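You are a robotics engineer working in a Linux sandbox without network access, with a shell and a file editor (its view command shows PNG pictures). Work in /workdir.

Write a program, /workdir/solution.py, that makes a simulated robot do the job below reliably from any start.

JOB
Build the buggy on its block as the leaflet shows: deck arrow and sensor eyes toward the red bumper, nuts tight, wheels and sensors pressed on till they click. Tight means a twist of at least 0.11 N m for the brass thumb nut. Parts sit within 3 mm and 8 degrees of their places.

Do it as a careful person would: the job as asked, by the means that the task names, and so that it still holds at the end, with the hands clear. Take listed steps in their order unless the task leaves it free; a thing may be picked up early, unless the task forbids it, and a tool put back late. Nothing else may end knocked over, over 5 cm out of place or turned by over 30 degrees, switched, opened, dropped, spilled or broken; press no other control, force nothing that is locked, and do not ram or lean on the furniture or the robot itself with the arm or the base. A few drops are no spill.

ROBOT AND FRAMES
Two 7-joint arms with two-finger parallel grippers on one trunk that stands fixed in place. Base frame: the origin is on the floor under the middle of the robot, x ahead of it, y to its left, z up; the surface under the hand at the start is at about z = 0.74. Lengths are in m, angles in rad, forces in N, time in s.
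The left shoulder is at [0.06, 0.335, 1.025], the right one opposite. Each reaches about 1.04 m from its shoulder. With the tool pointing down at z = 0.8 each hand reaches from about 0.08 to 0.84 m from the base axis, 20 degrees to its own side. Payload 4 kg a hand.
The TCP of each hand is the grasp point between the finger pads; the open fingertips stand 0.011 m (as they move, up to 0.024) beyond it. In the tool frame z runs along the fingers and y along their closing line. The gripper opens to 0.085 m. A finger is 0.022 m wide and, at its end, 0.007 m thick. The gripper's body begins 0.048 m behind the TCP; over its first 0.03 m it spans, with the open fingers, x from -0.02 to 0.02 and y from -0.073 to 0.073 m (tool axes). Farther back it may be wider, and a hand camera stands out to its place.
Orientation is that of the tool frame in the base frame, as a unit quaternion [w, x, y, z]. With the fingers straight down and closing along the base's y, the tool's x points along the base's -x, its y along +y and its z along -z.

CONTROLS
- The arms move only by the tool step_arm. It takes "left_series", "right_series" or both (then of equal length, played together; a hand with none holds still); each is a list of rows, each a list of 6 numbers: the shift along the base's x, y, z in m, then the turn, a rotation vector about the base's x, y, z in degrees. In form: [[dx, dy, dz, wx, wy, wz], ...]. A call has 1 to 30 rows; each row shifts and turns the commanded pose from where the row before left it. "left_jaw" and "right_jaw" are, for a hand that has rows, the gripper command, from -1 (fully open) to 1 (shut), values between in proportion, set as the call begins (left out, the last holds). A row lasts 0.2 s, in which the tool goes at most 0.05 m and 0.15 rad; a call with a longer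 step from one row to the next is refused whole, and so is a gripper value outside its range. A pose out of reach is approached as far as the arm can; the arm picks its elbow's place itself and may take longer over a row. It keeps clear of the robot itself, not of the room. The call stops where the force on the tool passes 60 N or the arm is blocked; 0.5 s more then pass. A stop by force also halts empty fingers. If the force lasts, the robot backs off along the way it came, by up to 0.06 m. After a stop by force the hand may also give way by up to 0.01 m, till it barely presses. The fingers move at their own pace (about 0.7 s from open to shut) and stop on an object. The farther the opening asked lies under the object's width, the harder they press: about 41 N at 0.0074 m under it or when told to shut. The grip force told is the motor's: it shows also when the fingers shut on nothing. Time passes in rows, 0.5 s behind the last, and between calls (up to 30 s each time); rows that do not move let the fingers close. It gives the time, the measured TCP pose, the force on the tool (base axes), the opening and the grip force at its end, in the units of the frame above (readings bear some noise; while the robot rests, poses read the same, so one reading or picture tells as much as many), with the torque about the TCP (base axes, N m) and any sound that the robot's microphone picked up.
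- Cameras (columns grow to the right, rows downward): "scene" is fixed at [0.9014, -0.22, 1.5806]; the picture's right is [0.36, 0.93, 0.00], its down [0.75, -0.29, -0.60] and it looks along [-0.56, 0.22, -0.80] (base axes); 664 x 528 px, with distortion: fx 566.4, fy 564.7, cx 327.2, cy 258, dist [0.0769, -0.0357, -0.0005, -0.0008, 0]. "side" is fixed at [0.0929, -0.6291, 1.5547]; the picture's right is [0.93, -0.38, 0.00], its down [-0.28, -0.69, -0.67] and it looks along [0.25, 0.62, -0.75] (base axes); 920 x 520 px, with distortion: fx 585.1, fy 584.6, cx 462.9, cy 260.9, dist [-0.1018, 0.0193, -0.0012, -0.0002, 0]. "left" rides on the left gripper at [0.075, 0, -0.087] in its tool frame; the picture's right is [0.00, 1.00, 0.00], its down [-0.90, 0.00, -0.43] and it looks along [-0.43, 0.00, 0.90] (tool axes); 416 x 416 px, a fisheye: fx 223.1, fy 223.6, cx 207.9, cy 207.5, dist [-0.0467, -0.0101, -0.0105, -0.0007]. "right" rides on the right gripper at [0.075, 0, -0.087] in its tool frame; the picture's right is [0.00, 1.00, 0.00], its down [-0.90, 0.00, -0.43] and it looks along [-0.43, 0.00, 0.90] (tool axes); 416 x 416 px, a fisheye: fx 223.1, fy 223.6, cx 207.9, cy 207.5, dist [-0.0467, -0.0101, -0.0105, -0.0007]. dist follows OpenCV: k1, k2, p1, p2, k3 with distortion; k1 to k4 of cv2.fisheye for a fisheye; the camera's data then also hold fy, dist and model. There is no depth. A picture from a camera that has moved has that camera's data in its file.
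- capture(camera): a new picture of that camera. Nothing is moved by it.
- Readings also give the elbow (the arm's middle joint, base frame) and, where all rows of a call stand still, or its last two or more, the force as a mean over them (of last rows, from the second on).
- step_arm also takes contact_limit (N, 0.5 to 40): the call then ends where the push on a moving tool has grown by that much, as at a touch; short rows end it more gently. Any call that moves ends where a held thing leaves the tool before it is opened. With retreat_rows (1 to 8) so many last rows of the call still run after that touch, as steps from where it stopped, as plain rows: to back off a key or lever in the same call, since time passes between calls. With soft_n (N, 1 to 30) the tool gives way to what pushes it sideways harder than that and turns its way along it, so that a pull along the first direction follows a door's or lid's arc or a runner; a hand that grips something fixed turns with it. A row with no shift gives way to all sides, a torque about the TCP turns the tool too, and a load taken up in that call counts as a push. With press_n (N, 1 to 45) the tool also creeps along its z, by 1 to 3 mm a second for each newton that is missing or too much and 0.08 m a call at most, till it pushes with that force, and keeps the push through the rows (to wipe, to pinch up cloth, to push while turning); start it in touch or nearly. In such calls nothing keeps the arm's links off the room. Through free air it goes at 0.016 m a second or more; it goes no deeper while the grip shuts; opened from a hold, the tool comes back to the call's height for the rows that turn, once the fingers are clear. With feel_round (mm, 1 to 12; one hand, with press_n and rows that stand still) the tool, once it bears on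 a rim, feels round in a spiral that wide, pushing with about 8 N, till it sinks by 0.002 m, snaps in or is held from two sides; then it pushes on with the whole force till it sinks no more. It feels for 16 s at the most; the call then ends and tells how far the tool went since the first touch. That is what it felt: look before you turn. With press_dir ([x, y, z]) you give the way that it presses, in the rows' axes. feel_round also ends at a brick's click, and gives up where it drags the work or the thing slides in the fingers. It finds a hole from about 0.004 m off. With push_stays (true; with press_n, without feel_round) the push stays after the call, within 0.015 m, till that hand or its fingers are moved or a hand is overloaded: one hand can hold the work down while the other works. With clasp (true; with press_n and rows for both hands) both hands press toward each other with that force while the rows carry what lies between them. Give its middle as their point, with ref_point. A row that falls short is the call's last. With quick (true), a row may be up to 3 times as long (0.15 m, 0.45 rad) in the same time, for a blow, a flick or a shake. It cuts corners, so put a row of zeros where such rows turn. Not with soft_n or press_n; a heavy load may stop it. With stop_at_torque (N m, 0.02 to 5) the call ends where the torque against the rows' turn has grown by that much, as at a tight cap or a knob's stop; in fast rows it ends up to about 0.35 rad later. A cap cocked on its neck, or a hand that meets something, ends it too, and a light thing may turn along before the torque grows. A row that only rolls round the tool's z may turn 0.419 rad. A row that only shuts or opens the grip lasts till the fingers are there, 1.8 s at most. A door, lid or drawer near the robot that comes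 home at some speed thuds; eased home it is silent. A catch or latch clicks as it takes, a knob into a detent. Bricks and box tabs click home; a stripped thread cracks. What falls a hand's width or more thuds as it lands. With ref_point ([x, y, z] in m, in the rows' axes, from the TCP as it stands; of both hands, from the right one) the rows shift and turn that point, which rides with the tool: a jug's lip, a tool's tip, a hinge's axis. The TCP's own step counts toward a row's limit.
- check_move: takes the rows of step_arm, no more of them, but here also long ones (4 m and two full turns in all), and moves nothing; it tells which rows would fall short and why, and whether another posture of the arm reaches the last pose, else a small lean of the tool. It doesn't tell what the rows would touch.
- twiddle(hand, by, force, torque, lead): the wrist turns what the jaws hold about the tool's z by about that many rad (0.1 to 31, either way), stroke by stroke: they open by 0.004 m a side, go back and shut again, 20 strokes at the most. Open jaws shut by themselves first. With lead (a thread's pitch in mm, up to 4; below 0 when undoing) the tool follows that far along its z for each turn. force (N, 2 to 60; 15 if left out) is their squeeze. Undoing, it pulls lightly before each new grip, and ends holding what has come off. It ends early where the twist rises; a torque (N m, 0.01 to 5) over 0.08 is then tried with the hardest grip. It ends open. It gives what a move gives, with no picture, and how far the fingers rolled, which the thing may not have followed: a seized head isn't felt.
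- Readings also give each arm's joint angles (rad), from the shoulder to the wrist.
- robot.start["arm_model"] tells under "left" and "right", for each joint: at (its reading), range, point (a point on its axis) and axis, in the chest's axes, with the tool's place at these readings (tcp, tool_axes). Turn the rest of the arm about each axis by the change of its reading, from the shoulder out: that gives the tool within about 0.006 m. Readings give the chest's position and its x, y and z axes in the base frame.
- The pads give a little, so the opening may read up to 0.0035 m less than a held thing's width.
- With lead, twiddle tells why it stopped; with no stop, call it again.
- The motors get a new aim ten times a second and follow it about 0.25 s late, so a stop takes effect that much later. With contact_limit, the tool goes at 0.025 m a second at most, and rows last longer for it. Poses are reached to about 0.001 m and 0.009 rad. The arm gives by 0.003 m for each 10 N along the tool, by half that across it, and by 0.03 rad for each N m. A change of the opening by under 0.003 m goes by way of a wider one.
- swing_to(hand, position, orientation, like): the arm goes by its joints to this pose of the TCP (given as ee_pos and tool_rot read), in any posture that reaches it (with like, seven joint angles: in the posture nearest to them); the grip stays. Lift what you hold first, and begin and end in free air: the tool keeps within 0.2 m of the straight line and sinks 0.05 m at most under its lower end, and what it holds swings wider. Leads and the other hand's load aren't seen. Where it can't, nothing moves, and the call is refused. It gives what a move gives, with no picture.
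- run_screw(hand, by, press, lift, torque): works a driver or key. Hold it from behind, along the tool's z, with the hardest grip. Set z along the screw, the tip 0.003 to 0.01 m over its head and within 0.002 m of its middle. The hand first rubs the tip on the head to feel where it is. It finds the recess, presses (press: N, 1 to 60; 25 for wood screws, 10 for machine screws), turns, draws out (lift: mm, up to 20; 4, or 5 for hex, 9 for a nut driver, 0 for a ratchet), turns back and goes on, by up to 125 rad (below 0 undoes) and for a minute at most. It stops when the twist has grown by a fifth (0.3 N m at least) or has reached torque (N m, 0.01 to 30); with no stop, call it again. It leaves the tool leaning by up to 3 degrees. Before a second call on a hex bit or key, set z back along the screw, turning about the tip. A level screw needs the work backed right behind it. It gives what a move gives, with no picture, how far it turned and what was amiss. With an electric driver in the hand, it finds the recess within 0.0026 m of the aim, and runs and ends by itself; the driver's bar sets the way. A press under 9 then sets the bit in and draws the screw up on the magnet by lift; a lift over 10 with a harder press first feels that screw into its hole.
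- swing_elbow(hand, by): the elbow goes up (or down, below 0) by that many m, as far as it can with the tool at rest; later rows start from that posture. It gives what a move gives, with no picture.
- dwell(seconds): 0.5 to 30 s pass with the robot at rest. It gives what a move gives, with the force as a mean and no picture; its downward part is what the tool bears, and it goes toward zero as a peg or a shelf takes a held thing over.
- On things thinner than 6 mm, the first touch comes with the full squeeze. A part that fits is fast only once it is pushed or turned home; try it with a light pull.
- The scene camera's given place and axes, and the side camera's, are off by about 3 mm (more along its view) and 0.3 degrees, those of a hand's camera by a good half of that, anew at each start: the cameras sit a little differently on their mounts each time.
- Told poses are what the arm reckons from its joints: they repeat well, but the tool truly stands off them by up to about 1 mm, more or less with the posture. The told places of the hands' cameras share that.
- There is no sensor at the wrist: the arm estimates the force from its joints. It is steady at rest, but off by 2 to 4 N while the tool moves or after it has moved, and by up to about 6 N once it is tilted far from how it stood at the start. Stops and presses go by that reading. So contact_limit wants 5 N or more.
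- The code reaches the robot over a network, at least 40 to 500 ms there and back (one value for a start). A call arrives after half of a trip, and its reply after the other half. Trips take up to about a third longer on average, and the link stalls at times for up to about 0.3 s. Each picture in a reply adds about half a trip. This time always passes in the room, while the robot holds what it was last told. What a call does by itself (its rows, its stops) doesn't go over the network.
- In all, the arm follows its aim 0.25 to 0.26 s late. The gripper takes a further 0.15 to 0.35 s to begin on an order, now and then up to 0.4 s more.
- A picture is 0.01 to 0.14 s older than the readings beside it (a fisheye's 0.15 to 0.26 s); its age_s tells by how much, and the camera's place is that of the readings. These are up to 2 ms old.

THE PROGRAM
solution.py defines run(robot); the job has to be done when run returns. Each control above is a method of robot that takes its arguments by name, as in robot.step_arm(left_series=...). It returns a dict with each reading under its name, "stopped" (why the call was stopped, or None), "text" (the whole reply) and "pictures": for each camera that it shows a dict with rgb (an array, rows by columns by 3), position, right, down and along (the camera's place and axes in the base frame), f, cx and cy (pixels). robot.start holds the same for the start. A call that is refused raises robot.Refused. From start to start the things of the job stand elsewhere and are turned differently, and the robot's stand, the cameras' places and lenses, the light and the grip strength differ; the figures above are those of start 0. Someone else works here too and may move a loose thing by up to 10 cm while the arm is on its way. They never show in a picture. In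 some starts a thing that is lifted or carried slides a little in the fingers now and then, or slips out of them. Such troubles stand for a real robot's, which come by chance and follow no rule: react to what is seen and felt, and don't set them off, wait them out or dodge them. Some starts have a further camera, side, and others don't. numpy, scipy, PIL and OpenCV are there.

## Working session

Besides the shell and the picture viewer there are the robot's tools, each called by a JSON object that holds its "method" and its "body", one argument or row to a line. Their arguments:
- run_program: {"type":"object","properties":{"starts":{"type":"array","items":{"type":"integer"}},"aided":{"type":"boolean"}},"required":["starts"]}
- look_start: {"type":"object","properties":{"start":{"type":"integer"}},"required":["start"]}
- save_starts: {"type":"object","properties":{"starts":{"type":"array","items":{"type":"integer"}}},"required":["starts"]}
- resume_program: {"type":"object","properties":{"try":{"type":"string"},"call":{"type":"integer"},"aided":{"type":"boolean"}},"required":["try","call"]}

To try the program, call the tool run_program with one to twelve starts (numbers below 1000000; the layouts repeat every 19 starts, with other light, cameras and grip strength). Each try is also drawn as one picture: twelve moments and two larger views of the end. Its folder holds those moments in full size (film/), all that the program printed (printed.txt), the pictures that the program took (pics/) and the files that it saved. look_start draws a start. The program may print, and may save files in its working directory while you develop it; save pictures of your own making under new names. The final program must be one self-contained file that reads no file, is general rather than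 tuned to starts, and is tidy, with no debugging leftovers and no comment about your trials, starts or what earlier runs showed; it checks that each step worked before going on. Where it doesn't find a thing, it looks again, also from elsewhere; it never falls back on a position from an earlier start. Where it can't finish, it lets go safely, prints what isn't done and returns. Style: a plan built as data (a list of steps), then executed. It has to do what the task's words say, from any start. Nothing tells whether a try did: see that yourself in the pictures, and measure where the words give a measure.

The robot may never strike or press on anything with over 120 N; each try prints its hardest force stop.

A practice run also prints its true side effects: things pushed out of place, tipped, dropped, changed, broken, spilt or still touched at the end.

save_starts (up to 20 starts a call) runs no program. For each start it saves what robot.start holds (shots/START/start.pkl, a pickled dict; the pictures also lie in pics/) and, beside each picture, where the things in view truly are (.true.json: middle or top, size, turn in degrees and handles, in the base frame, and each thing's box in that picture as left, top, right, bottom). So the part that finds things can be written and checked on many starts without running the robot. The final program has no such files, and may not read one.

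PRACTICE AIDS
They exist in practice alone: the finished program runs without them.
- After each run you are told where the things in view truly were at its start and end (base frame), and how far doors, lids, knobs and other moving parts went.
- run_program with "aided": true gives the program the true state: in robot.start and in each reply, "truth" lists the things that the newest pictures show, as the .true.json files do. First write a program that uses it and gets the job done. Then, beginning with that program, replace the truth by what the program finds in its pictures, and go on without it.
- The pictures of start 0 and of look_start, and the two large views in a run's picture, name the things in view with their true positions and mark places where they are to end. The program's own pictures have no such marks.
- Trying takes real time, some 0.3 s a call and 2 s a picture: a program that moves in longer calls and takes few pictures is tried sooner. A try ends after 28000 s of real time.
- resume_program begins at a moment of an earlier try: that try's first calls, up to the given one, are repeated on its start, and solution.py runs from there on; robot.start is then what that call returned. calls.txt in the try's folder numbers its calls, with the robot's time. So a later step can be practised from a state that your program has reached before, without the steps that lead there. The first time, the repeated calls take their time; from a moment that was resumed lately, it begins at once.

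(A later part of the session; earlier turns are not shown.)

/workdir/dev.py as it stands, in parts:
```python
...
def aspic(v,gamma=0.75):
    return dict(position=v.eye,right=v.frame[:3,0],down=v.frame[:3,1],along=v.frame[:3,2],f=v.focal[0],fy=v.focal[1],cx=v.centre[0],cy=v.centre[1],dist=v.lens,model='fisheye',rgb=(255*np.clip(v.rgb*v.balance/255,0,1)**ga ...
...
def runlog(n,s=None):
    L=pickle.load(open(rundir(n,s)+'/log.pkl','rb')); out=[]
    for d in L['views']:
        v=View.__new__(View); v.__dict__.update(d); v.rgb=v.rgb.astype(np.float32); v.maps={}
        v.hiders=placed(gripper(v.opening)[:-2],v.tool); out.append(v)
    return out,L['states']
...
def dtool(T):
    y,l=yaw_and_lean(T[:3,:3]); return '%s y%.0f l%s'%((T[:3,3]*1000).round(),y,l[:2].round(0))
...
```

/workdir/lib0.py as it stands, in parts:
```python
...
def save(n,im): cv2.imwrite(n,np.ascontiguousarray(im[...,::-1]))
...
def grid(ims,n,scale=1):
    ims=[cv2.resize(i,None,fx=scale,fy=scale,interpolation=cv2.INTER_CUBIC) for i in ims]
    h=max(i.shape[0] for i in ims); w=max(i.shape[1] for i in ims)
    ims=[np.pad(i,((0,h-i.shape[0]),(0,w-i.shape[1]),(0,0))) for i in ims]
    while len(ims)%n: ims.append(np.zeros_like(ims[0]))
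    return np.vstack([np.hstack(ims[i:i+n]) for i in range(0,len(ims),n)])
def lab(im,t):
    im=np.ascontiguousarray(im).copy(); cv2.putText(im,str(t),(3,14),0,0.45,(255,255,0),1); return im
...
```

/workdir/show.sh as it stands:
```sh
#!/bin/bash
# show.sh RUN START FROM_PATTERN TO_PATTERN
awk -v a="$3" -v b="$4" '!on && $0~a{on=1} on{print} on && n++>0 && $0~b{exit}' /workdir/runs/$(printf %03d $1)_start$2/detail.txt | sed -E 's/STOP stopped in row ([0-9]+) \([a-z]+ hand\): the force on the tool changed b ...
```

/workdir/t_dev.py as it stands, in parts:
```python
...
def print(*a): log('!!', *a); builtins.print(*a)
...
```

```bash
cd /workdir; for s in 0 2 7; do echo == $s; grep -E '^(STEP|    \? load)' runs/014_start$s/detail.txt | awk '/^STEP/{n=$0; next} {print n, $0}' | sed -E 's/ +/ /g' | cut -c1-130; done
```

```text
== 0
STEP 1 battery ? load [-0.4 0. 0.1] mm [-0. -0.3 -0.2] deg 0.48 0.48
STEP 2 front left motor ? load [ 0.1 -0.3 -1.5] mm [-0.1 -0.7 -0.2] deg 0.62 0.63
STEP 3 front right motor ? load [ 0. -0. -2.6] mm [-0. -3.8 0.1] deg 0.63 0.65
STEP 4 rear left motor ? load [ 0.1 -0. -0.3] mm [ 0. -1.3 -0. ] deg 0.43 0.44
STEP 5 rear right motor ? load [ 0. -0.1 2.2] mm [ 0. 4.8 -0.1] deg 0.40 0.42
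STEP 6 front left spacer ? load [-0.1 0. -0.5] mm [ 0. -1.6 -0. ] deg 0.50 0.53
STEP 7 front right spacer ? load [ 0. 0. -0.1] mm [-0. -1. -0.] deg 0.48 0.49
STEP 8 rear left spacer ? load [ 1.1 -0.2 -1.7] mm [-0.1 -2.7 -0. ] deg 0.38 0.38
STEP 9 rear right spacer ? load [ 0.4 -0. -0.6] mm [ 0. -2.6 -0. ] deg 0.35 0.39
STEP 11 deck ? load [-0. 0.1 0.8] mm [-0.2 -0.1 0. ] deg 0.62 0.62
STEP 12 front left nut ? load [-4.7 -0. 5.5] mm [-0. -0.7 -0. ] deg 0.51 0.65
STEP 14 front right nut ? load [-1.2 -0.1 1.8] mm [-0. 1. -0.] deg 0.61 0.62
STEP 16 rear left nut ? load [-3.7 -0.1 4.9] mm [ 0. -0.5 -0. ] deg 0.66 0.79
STEP 18 rear right nut ? load [-1.3 0. 1.2] mm [ 0. 4.3 -0. ] deg 0.41 0.47
STEP 21 front left wheel ? load [ 0.7 -0.1 -0.5] mm [0.1 1.1 0.2] deg 0.27 0.26
STEP 22 front right wheel ? load [-2.1 -0.2 1.1] mm [ 0. -0.5 0.2] deg 0.34 0.35
STEP 22 front right wheel ? load [-2.7 -0.1 1.9] mm [ 0. -0.4 0.1] deg 0.35 0.38
STEP 22 front right wheel ? load [-0.3 -0.3 -0.1] mm [-0. -1.1 -0.2] deg 0.34 0.34
STEP 22 front right wheel ? load [-0.1 0.3 -2.4] mm [ 0. -2.1 -0.1] deg 0.39 0.38
== 2
STEP 1 battery ? load [ 0.2 0.2 -0.5] mm [ 0.1 -0.4 -0.2] deg 0.65 0.65
STEP 2 front left motor ? load [ 1.5 -0. 0.6] mm [ 0. -6.4 -0. ] deg 0.46 0.55
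STEP 3 front right motor ? load [ 1.6 -0. 0.5] mm [ 0. -7.3 -0. ] deg 0.83 0.88
STEP 4 rear left motor ? load [1.5 0. 0.6] mm [ 0. -6.7 -0. ] deg 0.39 0.49
STEP 5 rear right motor ? load [ 1.6 -0. 0.7] mm [ 0. -6.4 -0. ] deg 0.37 0.51
STEP 5 rear right motor ? load [-0.1 0. -0. ] mm [ 0. 0.1 -0. ] deg 0.50 0.50
STEP 5 rear right motor ? load [ 1.3 -0. 0.4] mm [ 0. -6.5 -0. ] deg 0.36 0.46
STEP 6 front left spacer ? load [-7.9 0.1 10. ] mm [ 0. 13.3 -0. ] deg 0.24 0.29
STEP 6 front left spacer ? load [ 1.9 0.1 -3. ] mm [ 0. -1.8 -0. ] deg 0.26 0.28
STEP 7 front right spacer ? load [-0.9 0. 1.4] mm [-0. -1.6 0. ] deg 0.59 0.62
STEP 8 rear left spacer ? load [-0.6 -0. 0.6] mm [-0. -2. -0.] deg 0.44 0.49
== 7
STEP 1 battery ? load [-0.2 -0. 2.3] mm [0. 0. 0.] deg 0.60 0.61
STEP 1 battery ? load [-0.1 0. 2. ] mm [0.1 0. 0. ] deg 0.60 0.61
STEP 1 battery ? load [ 0.8 0.3 -1. ] mm [ 0. -0.3 -0. ] deg 0.68 0.68
STEP 2 front left motor ? load [ 0.7 0.3 -1.5] mm [0.1 0.1 0.1] deg 0.65 0.66
STEP 3 front right motor ? load [ 0.2 0.1 -1.2] mm [ 0. -0.5 0. ] deg 0.64 0.65
STEP 4 rear left motor ? load [ 2.4 0. -0.1] mm [ 0. -6.1 -0. ] deg 0.48 0.55
STEP 5 rear right motor ? load [ 1.4 -0. 0.5] mm [ 0. -6.7 -0. ] deg 0.36 0.57
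STEP 5 rear right motor ? load [ 1.6 0.1 -2.3] mm [ 0. 1.6 -0. ] deg 0.54 0.55
STEP 5 rear right motor ? load [ 1.4 -0. 0.4] mm [ 0. -6.5 -0. ] deg 0.41 0.49
STEP 6 front left spacer ? load [ 2.5 -0.1 -1.8] mm [-0. 8.6 -0. ] deg 0.18 0.20
STEP 7 front right spacer ? load [ 0.1 -0. -0.6] mm [ 0. -1.7 -0. ] deg 0.48 0.49
STEP 8 rear left spacer ? load [-0.4 0. -1.8] mm [ 0. -1.9 -0. ] deg 0.12 0.28
STEP 9 rear right spacer ? load [ 0.4 0. -0.6] mm [ 0. -1.6 -0. ] deg 0.38 0.40
STEP 11 deck ? load [-0.3 0.2 1.3] mm [ 0. 0.1 -0.2] deg 0.52 0.52
STEP 12 front left nut ? load [-2.6 -0. 3.2] mm [0. 0.6 0. ] deg 0.59 0.72
STEP 14 front right nut ? load [-1.3 -0.1 2.5] mm [-0. 1.5 -0. ] deg 0.48 0.53
STEP 16 rear left nut ? load [-3.3 -0.1 4.1] mm [ 0. -0. 0.] deg 0.72 0.83
STEP 18 rear right nut ? load [-1.7 0. 2.4] mm [ 0. 4.3 -0. ] deg 0.43 0.45
STEP 21 front left wheel ? load [ 1.6 0.6 -1.8] mm [0.1 2. 0.5] deg 0.26 0.27
STEP 22 front right wheel ? load [-2.1 -0.6 1.3] mm [ 0. -0.4 -0.1] deg 0.43 0.45
STEP 22 front right wheel ? load [-2. 0.1 1.2] mm [ 0. -0.5 -0. ] deg 0.35 0.38
STEP 22 front right wheel ? load [-1.9 -0.3 1.3] mm [-0. -0.5 -0.1] deg 0.43 0.44
STEP 22 front right wheel ? load [-2.3 -0.3 1. ] mm [-0. -0.6 -0.2] deg 0.40 0.45
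STEP 22 front right wheel ? load [-2. -0.1 1.2] mm [-0. -0.7 -0.2] deg 0.42 0.47
STEP 22 front right wheel ? load [-2.4 -0.1 1.5] mm [-0. -0.8 -0.3] deg 0.39 0.40
STEP 22 front right wheel ? load [-1.8 0.1 0.2] mm [-0. -1.9 0.1] deg 0.50 0.43
```

```bash
cd /workdir; ./show.sh 14 7 'STEP 1 ' 'DONE battery' | grep -v 'n1 -> ' | cut -c1-150 | head -90; cat dev.py
```

```text
STEP 1 battery
 plan battery (262.5 210.4 755.2) yaw -96.7 tilt 13.5 0.1s right cost 2.5 grip 0.0 m5 pick [258.1 216. 776.6] y-99 l[-15. -11.] place [325. -157.1 779
 #166 t275 l n16 -> [420.1 421.1 1059.7] w85.3 F[1.5 -0.1 1. ] 
 #167 check: right hand would fall short: row 19 (row 19: the arm would meet the other arm; short by 0.042 m and 0.07 rad; another posture of the arm 
!! battery: the right arm can't get there
STATE r1 call 167 t 274.8
 #169 t279 l n17 jaw=-1.0 -> [485. -20.8 895.5] w85.3 F[1. 0.8 -0.9] 
 #170 look 53 looks<look_at<recover [485. -20.8 895.5] y140 l[0. -0.]
 buggy True [-0.6 0.6 0. ] mm [-0. 0. -0.1] deg (484.6 -19.6 775.5) yaw -90.1 tilt 0.0 0.1s
STATE s1+ call 170 t 279.2
STEP 1 battery
 plan battery (262.5 210.4 755.2) yaw -96.7 tilt 13.5 0.1s left cost 2.5 grip 1.0 m5 pick [267.1 209.3 771.1] y174 l[4. 16.] place [324.1 -152.9 772.3
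 #172 t283 l n12 jaw=-0.84 -> [279.8 206.6 814.4] w78.3 F[-0.6 0. -0.3] 
 #173 look 54 pick<move_aside<<genexpr> [279.8 206.6 814.4] y174 l[4. 16.]
 ? hover battery (263.0 210.0 755.2) yaw -97.1 tilt 13.4 0.53
 #175 t286 l n8 limit=8 -> [268.1 209.4 771.1] w78.3 F[0.8 0.1 0.1] 
 #176 t288 l n1 jaw=1.0 -> [267.9 209.3 771.2] w68.0 F[0.5 0.8 0.1] 
 #177 t289 l n2 -> [267.6 209.5 791. ] w68.0 F[0.3 1.2 -3.1] 
 #179 t292 l n15 -> [324.3 -153.5 792.4] w68.0 F[2.1 0.8 -1.3] 
 #180 t295 l n12 limit=5 -> [324.3 -153.5 776.3] w68.0 F[2.2 1.1 0.1] TOUCH11 
 #181 t296 l n1 jaw=-0.76 -> [324.2 -153.5 776.2] w75.2 F[2.3 1.3 -0.8] 
 #182 t298 l n6 -> [335.6 -133.4 814.5] w75.2 F[-0.4 0.4 -1.7] 
 plan battery (320.0 -160.8 757.9) yaw -30.2 tilt 0.2 0.2s left cost 0.2 grip 0.0 m5 pick [320. -160.9 780.4] y150 l[0. 0.] place [484.6 -19.6 807.5] 
 #184 t303 l n19 jaw=-0.11 -> [320.9 -160.4 825.6] w47.3 F[1.4 0.8 -0.4] 
 #185 look 55 pick<fetch<lay [320.9 -160.4 825.6] y150 l[0. 0.]
 ? hover battery (319.7 -160.2 757.9) yaw -30.1 tilt 0.2 0.70
 #186 t304 l n2 -> [319.8 -160.4 810.8] w47.3 F[2. 1.4 0.1] 
 #187 t306 l n8 limit=8 -> [319.6 -160.2 779.2] w47.3 F[0.7 0.4 -0.8] 
 #188 t308 l n1 jaw=1.0 -> [319.5 -160.4 780.2] w36.7 F[0.6 -0.2 -1.7] 
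 #189 t309 l n2 -> [320.4 -160.2 800.4] w36.7 F[0.2 0.5 -2.4] 
 #191 t312 l n13 -> [485.1 -19.3 826.7] w36.7 F[2.3 2.6 -1.4] 
STATE i1 call 191 t 312.3
 #192 look 56 take_aim<insert<lay [485.1 -19.3 826.7] y90 l[0. 0.]
 buggy True [0.5 -0. 0. ] mm [0. 0. 0.2] deg (485.1 -19.6 775.5) yaw -89.9 tilt 0.0 0.2s
 ? load [-0.2 -0. 2.3] mm [0. 0. 0.] deg 0.60 0.61
 #193 t314 l n2 -> [484.9 -19.4 820.5] w36.7 F[2.6 2.8 -0.8] 
 #195 t316 l n6 limit=6 -> [485.4 -19.6 810.2] w36.7 F[1. 2.9 0.2] TOUCH6 
 #197 t318 l n3 -> [484.1 -19.5 826.7] w36.7 F[1.4 1.6 -2.5] 
 #198 look 57 take_aim<insert<lay [484.1 -19.5 826.7] y90 l[0. -0.]
 buggy True [-0.2 -0. 0. ] mm [0. 0. -0.] deg (484.9 -19.7 775.5) yaw -89.9 tilt 0.0 0.1s
 ? load [-0.1 0. 2. ] mm [0.1 0. 0. ] deg 0.60 0.61
 #199 t320 l n2 -> [485.4 -19.6 820.3] w36.7 F[0.9 1.8 -0.9] 
 #201 t322 l n6 limit=6 -> [484.9 -19.7 810.2] w36.7 F[-1.2 0.9 1.1] TOUCH6 
 #204 t326 l n6 limit=6 -> [484.2 -19.7 810.2] w36.7 F[-0.8 0.2 0.1] TOUCH6 
 #207 t329 l n6 limit=6 -> [485.3 -18.6 810.1] w36.7 F[-0.1 1. 0.7] TOUCH6 
 #210 t332 l n6 limit=6 -> [485.1 -19.8 810.2] w36.7 F[0. 1.2 0.9] TOUCH6 
 #213 t336 l n6 limit=6 -> [484.7 -19.1 810.3] w36.7 F[0.8 3.3 1.5] TOUCH6 
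 #216 t339 l n6 limit=6 -> [485.3 -19.8 810.2] w36.7 F[1.3 2.2 0.1] TOUCH6 
 #219 t342 l n6 limit=6 -> [482.9 -20.1 810.5] w36.7 F[0.6 2.4 0.5] TOUCH5 
 #222 t346 l n6 limit=6 -> [485. -17.3 810.2] w36.7 F[-1.5 1.4 0.7] TOUCH6 
 #225 t348 l n6 limit=6 -> [486.1 -18.7 816. ] w36.7 F[-2.4 2.2 -0.7] TOUCH4 
 #228 t351 l n6 limit=6 -> [486.4 -21.2 817.1] w36.7 F[-0.6 1.6 -0.6] TOUCH3 
 #231 t354 l n6 limit=6 -> [483.4 -21.5 817.2] w36.7 F[0.2 1.2 -0.5] TOUCH4 
 #234 t358 l n6 limit=6 -> [482.8 -18.2 810.1] w36.7 F[0.5 0.4 0.1] TOUCH6 
 #237 t361 l n6 limit=6 -> [486.2 -17.9 810.4] w36.7 F[-0.8 0.4 0.4] TOUCH6 
 #240 t364 l n6 limit=6 -> [486.9 -19.7 816. ] w36.7 F[1. 0.4 -2.9] TOUCH4 
 #243 t367 l n6 limit=6 -> [484.8 -21.1 817.2] w36.7 F[1.8 0.6 0.2] TOUCH3 
 #245 t368 l n3 -> [485. -19.7 826.5] w36.7 F[-0.2 0.7 -1.4] 
!! battery: the battery doesn't go into its place
STATE r1+ call 245 t 368.5
 #247 t372 l n12 -> [318.8 -160.4 800.8] w36.7 F[1.9 -0.3 -1.3] 
 #248 t374 l n12 limit=5 -> [319.2 -160.5 783.4] w36.7 F[1.1 0.4 2.1] TOUCH11 
 #249 t376 l n1 jaw=-0.03 -> [319.2 -160.5 783.4] w44.1 F[0.4 0.2 1.4] 
 #250 t377 l n6 -> [319.1 -160.4 828.1] w44.1 F[0.5 0.9 -0.6] 
 #252 t380 l n10 jaw=-1.0 -> [484.4 -19.4 894.6] w85.3 F[-1.6 1.2 0.4] 
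 #253 look 58 looks<look_at<recover [484.4 -19.4 894.6] y140 l[0. 0.]
 buggy True [1.1 0.4 0. ] mm [0. 0. 0.] deg (486.0 -19.3 775.5) yaw -89.9 tilt 0.0 0.1s
STATE s1++ call 253 t 380.3
STEP 1 battery
 plan battery (319.3 -160.5 757.9) yaw -30.1 tilt 0.1 0.2s left cost 0.2 grip 0.0 m5 pick [319.3 -160.6 780.4] y150 l[0. 0.] place [486. -19.3 807.5] 
 #255 t384 l n10 jaw=-0.11 -> [318.6 -160.1 825.4] w47.3 F[0.4 0.7 -1.1] 
 #256 look 59 pick<fetch<lay [318.6 -160.1 825.4] y150 l[0. 0.]
 ? hover battery (319.3 -160.5 757.9) yaw -29.6 tilt 0.1 0.74
 #257 t385 l n2 -> [319.1 -159.8 810. ] w47.3 F[2. -0.3 -0.8] 
 #258 t387 l n8 limit=8 -> [319.6 -160. 780.7] w47.3 F[0.7 -0.1 0.5] 
 #259 t389 l n1 jaw=1.0 -> [320.1 -161. 781.3] w36.7 F[0. 0.9 -0.9] 
 #260 t390 l n2 -> [319.3 -160. 800.7] w36.7 F[0.3 1.8 -2.2] 
 #262 t392 l n13 -> [411.3 -82.2 857.8] w0.0 F[-0.1 1.4 -0.8] STOP stopped in row 8 (left hand): the held thing left the tool; the commanded pose is n
!! battery: the battery slipped out of the fingers
STATE r1++ call 262 t 392.4
 #264 t395 l n7 jaw=-1.0 -> [483.8 -21.6 895.2] w85.3 F[-0.9 3.4 -1.1] 
 #265 look 60 looks<look_at<recover [483.8 -21.6 895.2] y140 l[-0. -0.]
 buggy True [0.1 -0. 0. ] mm [0. 0. -0.] deg (486.2 -19.3 775.5) yaw -89.9 tilt 0.0 0.1s
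STATE s1+++ call 265 t 394.7
STEP 1 battery
 #267 t400 l n22 jaw=-1.0 -> [361.3 -100.7 889.4] w85.3 F[0.3 0.4 1.8] 
 #268 look 61 looks<look_at<find [361.3 -100.7 889.4] y20 l[7. -19.]
 #270 t405 l n22 jaw=-1.0 -> [410.2 -82.9 898.7] w85.3 F[0.5 0.5 0.1] 
 #271 look 62 looks<look_at<find [410.2 -82.9 898.7] y140 l[-0. 0.]
 #273 t410 l n22 jaw=-1.0 -> [418.9 -32.3 889.4] w85.3 F[1.3 2. 0. ] 
from lib0 import loadpic,save,grid,lab,glob,json,pickle,os
import lib0
from sol import *
np.set_printoptions(precision=4,suppress=True,linewidth=170)
CAM=pose((0.075,0,-0.087),Rotation.from_matrix(np.array([[0,1,0],[-0.9026,0,-0.4305],[-0.4305,0,0.9026]]).T).as_matrix())
def pic(run,n): return loadpic(glob.glob('runs/%03d_*/pics/%03d_*.png'%(run,n))[0])
def V(run,n,w=0.085,mount=np.eye(4)):
    v=View(pic(run,n),mount); v.hiders=placed(gripper(w),v.told@inverse(CAM))[:-2]; return v
def overlay(v,solids,frame,colour,size=500,margin=10,text='',gamma=0.75):
    e=visible_edges(v,solids,frame,colour)
    allp=v.project(np.vstack([s.corners() for s in placed(solids,frame)]))
    lo=np.clip(allp.min(0)-margin,0,415); hi=np.clip(allp.max(0)+margin,0,415); c=(lo+hi)/2; k=size/max((hi-lo).max(),20)
    M=np.array([[k,0,size/2-k*c[0]],[0,k,size/2-k*c[1]]])
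    im=cv2.warpAffine((255*(v.rgb/255)**gamma).astype(np.uint8),M,(size,size),flags=cv2.INTER_CUBIC)
    if len(e[0]):
        px,n,miss,w=find_edges(v,frame,e,colour,2)
        for a,b,ww in zip(px,px+n*miss[:,None],w):
            a=tuple(np.round((a@M[:,:2].T+M[:,2])*16).astype(int)); b=tuple(np.round((b@M[:,:2].T+M[:,2])*16).astype(int))
            if ww>0.1: cv2.line(im,a,b,(255,0,255),1,cv2.LINE_AA,4)
            cv2.circle(im,a,16,(0,255,0) if ww>0.1 else (255,0,0),-1,cv2.LINE_AA,4)
    return lab(im,text)
def desc(T):
    return '(%.1f %.1f %.1f) yaw %.2f tilt %.2f'%(*(T[:3,3]*1000),np.degrees(np.arctan2(T[1,0],T[0,0])),angle_between(T[:3,2],Z))
def loadlog(d):
    out=[]
    for h,tag,o,w in pickle.load(open('runs/%s/log.pkl'%d,'rb')):
        if isinstance(o,dict):
            v=View.__new__(View); v.__dict__.update(o); v.rgb=v.rgb.astype(np.float32); v.maps={}
            v.hiders=placed(gripper(w)[:-2],v.tool); v.hand=h; v.tag=tag; v.opening=w; o=v
        out.append((h,tag,o,w))
    return out
def truth(s):
    out={}
    for f in glob.glob('shots/%d/pics/*.true.json'%(s%19)):
        j=json.load(open(f))
        for t in (j['things'] if 'things' in j else next(v for v in j.values() if isinstance(v,list))):
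            out[(t['name'],tuple(np.round(t['centre'],3)))]=t
    return list(out.values())
def calviews(s,tags=('cal','survey','over')):
    C=pickle.load(open('cal.pkl','rb')); out=[]
    for h,t,v,w in loadlog('006_start%d'%s):
        if t in tags: v.frame=v.told@C[s,h][1]; v.balance=C[s,h][2]; out.append(v)
    return out
def aspic(v,gamma=0.75):
    return dict(position=v.eye,right=v.frame[:3,0],down=v.frame[:3,1],along=v.frame[:3,2],f=v.focal[0],fy=v.focal[1],cx=v.centre[0],cy=v.centre[1],dist=v.lens,model='fisheye',rgb=(255*np.clip(v.rgb*v.balance/255,0,1)**gamma).astype(np.uint8))
def wire(v,solids,size=400,margin=8,text='',gamma=0.75,col=(255,0,255)):
    allp=v.project(np.vstack([s.corners() for s in solids]))
    lo=np.clip(allp.min(0)-margin,0,415); hi=np.clip(allp.max(0)+margin,0,415); c=(lo+hi)/2; k=size/max((hi-lo).max(),20)
    M=np.array([[k,0,size/2-k*c[0]],[0,k,size/2-k*c[1]]])
    im=cv2.warpAffine(aspic(v,gamma)['rgb'],M,(size,size),flags=cv2.INTER_CUBIC)
    for s in solids:
        p=s.edges(v.eye,7*np.linalg.norm(s.frame[:3,3]-v.eye)/v.focal[0]/k)[0]
        p=p[first_hit(solids,v.eye,unit(p-v.eye))[0]>np.linalg.norm(p-v.eye,axis=1)-3e-4]
        for a in v.project(p): cv2.circle(im,tuple(np.round((a@M[:,:2].T+M[:,2])*16).astype(int)),13,col,-1,cv2.LINE_AA,4)
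    return lab(im,text)
def nearest(vs,p,n):
    return sorted([v for v in vs if v.shows(np.array([p]))[0]],key=lambda v:np.linalg.norm(v.eye-p))[:n]
def rundir(n,s=None): return glob.glob('runs/%03d_start%s'%(n,'*' if s is None else s))[0]
def runlog(n,s=None):
    L=pickle.load(open(rundir(n,s)+'/log.pkl','rb')); out=[]
    for d in L['views']:
        v=View.__new__(View); v.__dict__.update(d); v.rgb=v.rgb.astype(np.float32); v.maps={}
        v.hiders=placed(gripper(v.opening)[:-2],v.tool); out.append(v)
    return out,L['states']
def unpack(p): return p and Part(KINDS[p[0]], p[1])
def bench_of(s):
    d = s['bench']; b = Bench(d['chassis']); b.mat = d['mat']; b.loose = [unpack(p) for p in d['loose']]
    b.mounted = {PLAN[i]: unpack(p) for i, p in d['mounted'].items()} if isinstance(d['mounted'], dict) else {}
    b.leaflet = [] if d['leaflet'] is None else placed(LEAFLET + LEAFLET_STAND, d['leaflet']); return b
def mm(v): return np.round(np.asarray(v) * 1000, 1)
def dstep(d, axes=np.eye(3)): return '%s mm %s deg' % (mm(d[:3] @ axes), np.degrees(d[3:] @ axes).round(1))
def doff(a, b, axes=np.eye(3)): return dstep(difference(a, b), axes)
def fmt(x):
    if isinstance(x, np.ndarray): return desc(x) if x.shape == (4, 4) else dstep(x) if x.shape == (6,) else str(mm(x)) if x.shape == (3,) else str(x)
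    return '%.2f' % x if isinstance(x, float) else str(x)
def debug_on():
    import sol; sol.DEBUG=lambda *a: print('    ?',*map(fmt,a))
class FakeRobot:
    class Refused(Exception): pass
    def __init__(s,n=0): s.start=pickle.load(open('shots/%d/start.pkl'%n,'rb'))
def dtool(T):
    y,l=yaw_and_lean(T[:3,:3]); return '%s y%.0f l%s'%((T[:3,3]*1000).round(),y,l[:2].round(0))
def fixviews(vs,S):
    "older logs: take out the told offset"
    for hand in('right','left'):
        W=[v for v in vs if v.hand==hand]
        if W:
            o=np.mean([v.told[:3,3]-carry(v.tool,[.075,0,-.0875]) for v in W],0); d=S['hands'][hand=='left']
            for v in W: v.told=shifted(v.told,-o); v.frame=v.told@d['mount']; v.balance=d['balance']
    return {h:S['hands'][i]['mount'] for i,h in enumerate(('right','left'))}
```

```bash
cd /workdir; ./show.sh 14 7 'STEP 21 ' 'STATE r22' | cut -c1-170 | head -90
```

```text
STEP 21 front left wheel
 plan wheel (561.0 -204.2 778.3) yaw 180.0 tilt 90.0 1.6s right cost 3.2 grip 0.5 m5 pick [558.8 -204.2 785.7] y180 l[0. 15.] place [555.4 -81.2 793.9] y-0 l[-0. -15.]
 #708 t1369 l n13 -> [421.6 418.8 1060.6] w33.2 F[0.2 3.5 0.1] 
 #710 t1374 r n18 jaw=-0.65 -> [570.8 -203.9 828.8] w69.9 F[3. 0.8 1.9] 
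 #711 look 130 pick<fetch<click [570.8 -203.9 828.8] y180 l[0. 15.]
 ? hover wheel (561.5 -204.0 778.3) yaw 179.5 tilt 90.0 0.57
 #712 t1375 r n1 -> [567. -202.9 815.4] w69.9 F[0.9 0.9 1.1] 
 #713 t1378 r n8 limit=8 -> [558.9 -204.9 785.3] w69.9 F[0.5 -0.5 1.1] 
 #714 t1380 r n1 jaw=1.0 -> [558.9 -204.7 785.8] w60.9 F[0.8 -0.3 3.9] 
 #715 t1380 r n2 -> [558.9 -204.4 805.8] w60.9 F[0.5 1. -0.1] 
 #717 t1388 r n30 -> [579. -82.3 793.2] w60.9 F[-0.4 -1.4 2.4] 
 #718 t1389 r n1 -> [579.2 -82.3 793.5] w60.9 F[-0.6 -1.3 1.9] 
 #720 t1394 l n16 jaw=1.0 -> [450.6 71.7 867.8] w0.0 F[0.2 1. -0.3] 
 #721 t1395 l n3 -> [450.1 47.8 831.5] w0.0 F[0.7 1.1 -1.2] 
 #722 t1397 l n6 limit=6 -> [450.8 48. 826.4] w0.0 F[-0.5 0.2 0.8] TOUCH6 
 #723 t1400 l n10 press_n=35 press_dir=[0, 0, -1] push_stays=True -> [451. 48. 824.7] w0.0 F[-5.4 4.5 33.7] 
STATE i21 call 723 t 1399.5
 #724 look 131 take_aim<insert<click [579.2 -82.3 793.5] y-0 l[-0. -15.]
 buggy True [0.6 -1.1 0. ] mm [0. 0. 0.1] deg (485.7 -20.6 775.5) yaw -90.1 tilt 0.0 0.3s
 ? load [1.6 0.6 -1.8] mm [0.1 2. 0.5] deg 0.26 0.27
 #725 t1402 r n2 -> [573.2 -82.9 792.8] w60.9 F[1.2 -0.4 0.9] 
 #726 t1403 r n1 -> [568.6 -82.6 793.9] w60.9 F[2.8 -0.1 1.4] 
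 #727 t1405 r n8 limit=6 -> [556.9 -84. 794.1] w60.9 F[4.1 -0.9 0.2] TOUCH8 heard: snap
 inserted [0.4 -1.7 0.1] mm [-0. -0.4 0.5] deg
 #728 t1406 r n1 jaw=-0.6 -> [557. -82.5 793.7] w68.5 F[3.2 -1.8 0.6] 
 #729 t1408 r n6 -> [544.9 -83.5 836.8] w68.5 F[0.6 0.7 -1.2] 
 #730 look 132 click<build<main [544.9 -83.5 836.8] y0 l[0. -15.]
 #731 t1410 l n7 -> [449.8 72.4 850.7] w0.0 F[0. 0.4 -2.3] 
 #732 t1413 l n13 -> [419.4 419.6 1060.4] w0.0 F[1.1 0.5 -0.2] 
 buggy True [0.5 -1. 0. ] mm [0. 0. -0.4] deg (486.2 -21.6 775.5) yaw -90.4 tilt 0.0 0.3s
 ? in place? front left wheel [0.1 -0. -0.5] mm [0. 2.2 -1.3] deg 0.42
DONE front left wheel t1413 TRUE d road wheel [554. -83. 786.] off [-0.1 0.6 -0.5] yaw 89.0 tilt 91
STATE s22 call 732 t 1413.4
STEP 22 front right wheel
 plan wheel (560.6 -299.0 778.3) yaw -179.8 tilt 90.0 0.2s right cost 0.0 grip 0.0 m5 pick [560.6 -299. 784.9] y-180 l[-0. 0.] place [417.6 -82.9 793.1] y180 l[0. -0.]
 #734 t1421 r n28 jaw=-0.65 -> [561.8 -299.2 830.1] w70.3 F[1.7 0. 1.5] 
 #735 look 133 pick<fetch<click [561.8 -299.2 830.1] y180 l[0. -0.]
 ? hover wheel (561.1 -299.4 778.3) yaw -179.6 tilt 90.0 0.67
 #736 t1422 r n2 -> [561.6 -299.2 815. ] w70.3 F[0.5 -0.3 1.3] 
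 #737 t1424 r n8 limit=8 -> [561.8 -298.8 784.3] w70.3 F[3.8 -0.1 1.3] 
 #738 t1426 r n1 jaw=1.0 -> [561.9 -299.3 784.8] w60.1 F[1.7 -0.5 2.1] 
 #739 t1428 r n2 -> [562.6 -299.8 805. ] w60.1 F[0.4 -0.5 -0.8] 
 #741 t1431 r n13 -> [394.8 -82.8 793. ] w60.1 F[0.4 0.7 3. ] 
 #743 t1435 l n15 jaw=1.0 -> [542.5 62.2 867.5] w0.0 F[0.4 0.7 -0.2] 
 #744 t1436 l n3 -> [528.5 43.4 830.6] w0.0 F[1.2 2.8 -0.3] 
 #745 t1438 l n5 limit=6 -> [528.6 43.5 826.1] w0.0 F[1.7 2. 1.2] TOUCH5 
 #746 t1440 l n10 press_n=35 press_dir=[0, 0, -1] push_stays=True -> [535.7 43.5 822. ] w0.0 F[0.4 5.7 34.9] 
STATE i22 call 746 t 1440.5
 #747 look 134 take_aim<insert<click [394.8 -82.8 793. ] y179 l[0. 0.]
 buggy True [3.1 0.9 0. ] mm [0. 0. 0.1] deg (489.3 -20.7 775.5) yaw -90.3 tilt 0.0 1.4s
 ? load [-2.1 -0.6 1.3] mm [0. -0.4 -0.1] deg 0.43 0.45
 #748 t1443 r n3 -> [405. -81.7 792.5] w60.1 F[-1.1 1. 2.1] 
 #749 t1444 r n1 -> [409.5 -81.5 793. ] w60.1 F[0.6 0.9 1.3] 
 #750 t1446 r n8 limit=6 -> [420.3 -81.2 793.6] w60.1 F[1.1 0.6 0.5] TOUCH8 
 #751 t1449 r n8 limit=12 -> [422.2 -81.8 793.1] w60.1 F[-8.2 0.5 3.1] 
 #752 t1451 r n9 limit=20 -> [429.1 -82.6 791.4] w60.1 F[-11.8 -1.8 1.9] 
 #753 t1452 r n2 -> [411.4 -81. 793.2] w60.1 F[2.5 0.2 0.7] 
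 #754 t1454 l n8 -> [535.5 63.2 844.1] w0.0 F[0.5 1.7 -3.5] 
 #755 t1458 l n12 -> [421. 418.2 1058.9] w0.0 F[-0.2 1.3 -1.9] 
!! front right wheel: the wheel has its hub on the other side
STATE r22 call 755 t 1457.9
```

```bash
cd /workdir; n=$(grep -n 'STEP 22' runs/014_start7/detail.txt | tail -1 | cut -d: -f1); tail -n +$n runs/014_start7/detail.txt | sed -E 's/STOP stopped in row ([0-9]+) \([a-z]+ hand\): the force on the tool changed by as much as was asked; the ?[a-z]*/TOUCH\1/; s/ step_ / /; s/\[ +/[/g; s/  +/ /g' | cut -c1-170 | head -70; ls runs/014_start7 runs/014_start7/film
```

```text
STEP 22 front right wheel
 plan wheel (561.4 165.3 778.3) yaw -1.1 tilt 90.0 2.5s right cost 3.0 grip 0.5 m5 pick [555.8 165.4 783.7] y179 l[-0. -15.] place [424. -62.8 791.8] y175 l[-1. -15.]
 #979 t1832 r n12 jaw=-0.65 -> [543.7 165.8 827.3] w69.9 F[-0.3 1.9 1.3] 
 #980 look 159 pick<fetch<click [543.7 165.8 827.3] y179 l[-0. -15.]
 ? hover wheel (561.2 163.8 778.3) yaw -0.8 tilt 90.0 0.70
 #981 t1833 r n2 -> [548.7 163.9 812.3] w69.9 F[1.3 -0.7 1. ] 
 #982 t1835 r n8 limit=8 -> [555.4 164.3 783.2] w69.9 F[3.9 -0.6 0.6] 
 #983 t1837 r n1 jaw=1.0 -> [555. 164.3 783.6] w59.2 F[2.8 -0.1 -0.2] 
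 #984 t1838 r n2 -> [554.9 164.3 803.3] w59.2 F[2.4 -0.8 0.4] 
 #986 t1841 r n13 -> [400.2 -60.7 791.7] w59.2 F[2.8 0.5 1. ] 
 #988 t1845 l n14 jaw=1.0 -> [495.3 79.3 868.4] w0.0 F[-1.2 0. -0.5] 
 #989 t1847 l n3 -> [481. 60.8 831.8] w0.0 F[0.7 1.3 -0.6] 
 #990 t1849 l n6 limit=6 -> [480.4 60.6 825.7] w0.0 F[0.5 0.9 2. ] TOUCH6 
 #991 t1852 l n10 press_n=35 press_dir=[0, 0, -1] push_stays=True -> [481.1 60.8 824.3] w0.0 F[-7.1 6.3 35.8] 
STATE i22++++++ call 991 t 1851.7
 #992 look 160 take_aim<insert<click [400.2 -60.7 791.7] y175 l[-1. -15.]
 buggy True [0.1 -0.3 0. ] mm [0. 0. -0.2] deg (503.3 -8.5 775.5) yaw -95.6 tilt 0.0 0.3s
 ? load [-1.8 0.1 0.2] mm [-0. -1.9 0.1] deg 0.50 0.43
 #993 t1853 r n2 -> [405.7 -61.9 791.7] w59.2 F[1.9 0.9 1. ] 
 #994 t1854 r n1 -> [411.1 -62.1 792.4] w59.2 F[2.7 -0.7 0.1] 
 #995 t1856 r n8 limit=6 -> [423.7 -62.5 791.8] w59.2 F[-1.2 0.7 0.6] heard: snap
 inserted [0.5 0.3 0.1] mm [0. 0.1 0.2] deg
 #996 t1858 r n1 jaw=-0.56 -> [425.2 -62.5 792. ] w65.9 F[1.6 -0.3 1.1] 
 #997 t1859 r n6 -> [413.4 -61.8 836. ] w65.9 F[1.3 -1.8 -0.7] 
 #998 look 161 click<build<main [413.4 -61.8 836. ] y174 l[-1. -15.]
 #999 t1862 l n7 -> [494.4 79.6 848.7] w0.0 F[0.6 0.8 -0.8] 
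 #1000 t1864 l n12 -> [418.5 419.9 1060.1] w0.0 F[-0.3 -0.1 -0.5] 
 buggy True [0.7 -0.4 0. ] mm [0. 0. -0.4] deg (504.0 -8.9 775.5) yaw -96.1 tilt 0.0 0.2s
 ? in place? front right wheel [0. 0.4 -0.3] mm [-0.2 -1.5 0.7] deg 0.68
DONE front right wheel t1864 TRUE d road wheel [429. -63. 786.] off [-0.7 0.2 -0.5] yaw -96.0 tilt 91
STATE s23 call 1000 t 1864.5
STEP 23 rear left wheel
 plan wheel (560.7 261.9 778.3) yaw -179.9 tilt 90.0 0.4s left cost 3.5 grip 0.0 m5 pick [562.4 261.9 784.7] y-180 l[-0. 15.] place [577.5 48.5 792. ] y-2 l[-31. -13.]
 #1001 t1869 r n14 -> [419.9 -540.3 1059.9] w65.9 F[2.3 0.1 1.3] 
 #1002 t1872 swing r n0 position=[0.42, -0.54, 1.06] -> [420. -540.2 1060.1] w65.9 F[0.4 -1. 0.3] 
 #1004 t1876 l n14 jaw=-0.65 -> [573. 261.6 828.4] w70.8 F[0. -0.8 -0.9] 
 #1005 look 162 pick<fetch<click [573. 261.6 828.4] y180 l[0. 15.]
 ? hover wheel (559.8 260.8 778.3) yaw 177.7 tilt 90.0 0.58
 #1006 t1877 l n2 -> [568.9 261.1 812.5] w70.8 F[0.1 -0.6 0.9] 
 #1007 t1880 l n8 limit=8 -> [561.7 261.3 784.8] w70.8 F[0.9 1.9 0.4] 
 #1008 t1881 l n1 jaw=1.0 -> [561.8 260.8 785.2] w60.9 F[0.7 2.1 -1.1] 
 #1009 t1882 l n2 -> [561.3 261.2 804.8] w60.9 F[0.5 1.6 -2. ] 
!! _series": self.rows([poses[i] for i in picks])})
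 File "solution.py", line 1890, in f
 if time.time() > T0 + LIMIT: raise KeyError('out of real time')
 ^^^^^^^^^^^^^^^^^^^^^^^^^^^^^^^^^^
KeyError: 'out of real time'

During handling of the above exception, another exception occurred:

Traceback (most recent call last):
 File "solution.py", line 1973, in run
 try: main(B)
 ~~~~^^^
 File "solution.py", line 1997, in main
 plain_main(B)
 ~~~~~~~~~~^^^
 File "solution.py", line 1967, in main
 B.stand_back(); print('Not done: ' + ', '.join(step.title for step in B.to_do) if B.to_do else 'The buggy is built.')
 ~~~~~~~~~~~~^^
 File "solution.py", line 1704, in stand_back
 self.set_down(hand, plan_set_down(self.bench, hand, self.origin))
 ~~~~~~~~~~~~~^^^^^^^^^^^^^^^^^^^^^^^^^^^^^^^^^^^^^^^^^^^^^^^^^^^^
 File "solution.py", line 1541, in set_down
 self.travel(hand, shifted(tool, 20 * MM * Z), rest=1)
 ~~~~~~~~~~~^^^^^^^^^^^^^^^^^^^^^^^^^^^^^^^^^^^^^^^^^^
 File "solution.py", line 1397, in travel
 if not hand.can_follow(*goals):
 ~~~~~~~~~~~~~~~^^^^^^^^
 File "solution.py", line 806, in can_follow
runs/014_start7:
calls.txt
detail.txt
film
film.png
log.pkl
pics
printed.txt
solution.py

runs/014_start7/film:
00_0s.png
01_50s.png
02_89s.png
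03_188s.png
04_275s.png
05_427s.png
06_594s.png
07_865s.png
08_1070s.png
09_1348s.png
10_1582s.png
11_1882s.png
```

```bash
cd /workdir; cat > h1.py <<'E'
from dev import *
vs,S=runlog(14,0)
for i,v in enumerate(vs[100:124],100): print(i,v.hand,v.tag[:3],dtool(v.tool))
ims=[lab(aspic(vs[i])['rgb'].copy(),str(i)) for i in (104,110,114,118,120,122)]
save(grid(ims,3),'v/h1.png')
E
python h1.py; sed -n 1,60p lib0.py | grep -n 'def '
```

```text
100 right ['looks', 'look_at', 'recover'] [443.  30. 895.] y-140 l[-0. -0.]
101 right ['looks', 'look_at', 'find'] [374. -99. 889.] y100 l[20.  3.]
102 right ['looks', 'look_at', 'find'] [404. -16. 889.] y-140 l[-13.  15.]
103 right ['looks', 'look_at', 'find'] [318. -31. 890.] y-20 l[ -7. -18.]
104 right ['looks', 'look_at', 'collect'] [ 462. -143.  808.] y-40 l[-13. -15.]
105 right ['looks', 'look_at', 'collect'] [ 490. -148.  807.] y-160 l[-7. 19.]
106 right ['looks', 'look_at', 'collect'] [ 472. -171.  807.] y80 l[20. -4.]
107 right ['pick', 'fetch', 'click'] [510. 202. 828.] y-179 l[15.  0.]
108 right ['take_aim', 'insert', 'click'] [348. -28. 793.] y180 l[-0. -0.]
109 right ['looks', 'look_at', 'recover'] [444.  31. 896.] y-140 l[ 0. -0.]
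110 right ['pick', 'fetch', 'click'] [512. 204. 828.] y180 l[15.  0.]
111 right ['take_aim', 'insert', 'click'] [353. -30. 793.] y-179 l[-0.  0.]
112 right ['looks', 'look_at', 'recover'] [446.  33. 895.] y-140 l[ 0. -0.]
113 right ['pick', 'fetch', 'click'] [512. 202. 828.] y-178 l[15. -0.]
114 right ['looks', 'look_at', 'recover'] [451.  32. 895.] y-140 l[0. 0.]
115 left ['looks', 'look_at', 'find'] [474. 182. 888.] y40 l[ 13. -15.]
116 left ['looks', 'look_at', 'find'] [561. 197. 888.] y160 l[ 7. 19.]
117 left ['looks', 'look_at', 'find'] [504. 266. 889.] y-80 l[-20.  -4.]
118 right ['pick', 'fetch', 'click'] [520. 204. 828.] y-177 l[15.  1.]
119 right ['take_aim', 'insert', 'click'] [361. -33. 793.] y-178 l[-0. -0.]
120 right ['looks', 'look_at', 'recover'] [452.  31. 895.] y-140 l[-0.  0.]
121 right ['pick', 'fetch', 'click'] [520. 202. 828.] y-179 l[15. -0.]
122 right ['nut_test', 'main', 'run'] [495. -53. 874.] y-130 l[-0. -0.]
123 right ['tr', 'nut_test', 'main'] [495. -52. 828.] y-133 l[0. 0.]
2:def project(p, X):
18:def ortho(p,x0,x1,y0,y1,z,res):
23:def save(n,im): cv2.imwrite(n,np.ascontiguousarray(im[...,::-1]))
25:def loadpic(f):
29:def grid(ims,n,scale=1):
35:def lab(im,t):
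37:def pinhole(p,target=None,fov=60,n=600,up=None,uv=None):
48:def ray(p,uv):
55:def ortho_ax(p,x0,x1,y0,y1,z,res,tick=0.01):Traceback (most recent call last):
  File "/workdir/h1.py", line 5, in <module>
    save(grid(ims,3),'v/h1.png')
    ~~~~^^^^^^^^^^^^^^^^^^^^^^^^
  File "/workdir/lib0.py", line 23, in save
    def save(n,im): cv2.imwrite(n,np.ascontiguousarray(im[...,::-1]))
                                                       ~~^^^^^^^^^^
TypeError: string indices must be integers, not 'tuple'
```

```bash
cd /workdir; sed -i "s/save(grid(ims,3),'v\/h1.png')/save('v\/h1.png',grid(ims,3))/; s/^for i,v in enum.*//; s/(104,110,114,118,120,122)/(109,114,119,120,122,123)/" h1.py; python h1.py
```

```text
(no output)
```

View /workdir/v/h1.png

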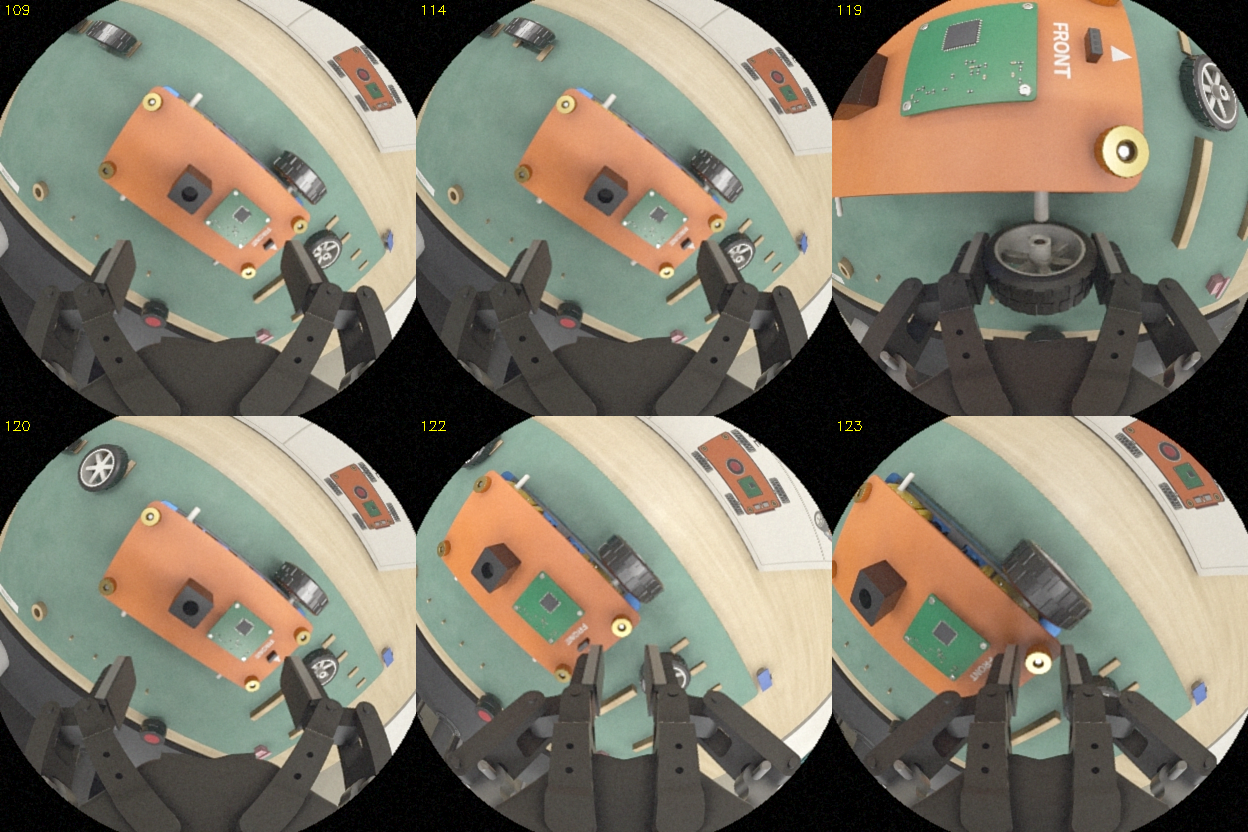

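```bash
cd /workdir; ls runs/014_start0/film runs/014_start0/ ; python - <<'E'
from PIL import Image
import glob
f=sorted(glob.glob('runs/014_start0/film/*'))[-1]; im=Image.open(f); print(im.size)
im=Image.open('runs/014_start0/film.png'); print(im.size)
E
```

```text
runs/014_start0/:
calls.txt
detail.txt
film
film.png
log.pkl
pics
printed.txt
solution.py

runs/014_start0/film:
00_0s.png
01_51s.png
02_102s.png
03_150s.png
04_252s.png
05_388s.png
06_548s.png
07_896s.png
08_1062s.png
09_1242s.png
10_1531s.png
11_1794s.png
(640, 400)
(1280, 1000)
```

```bash
cd /workdir; python - <<'E'
from PIL import Image
im=Image.open('runs/014_start0/film.png'); im.crop((0,600,1280,1000)).resize((1920,600),Image.LANCZOS).save('v/h2.png')
E
```

```text
(no output)
```

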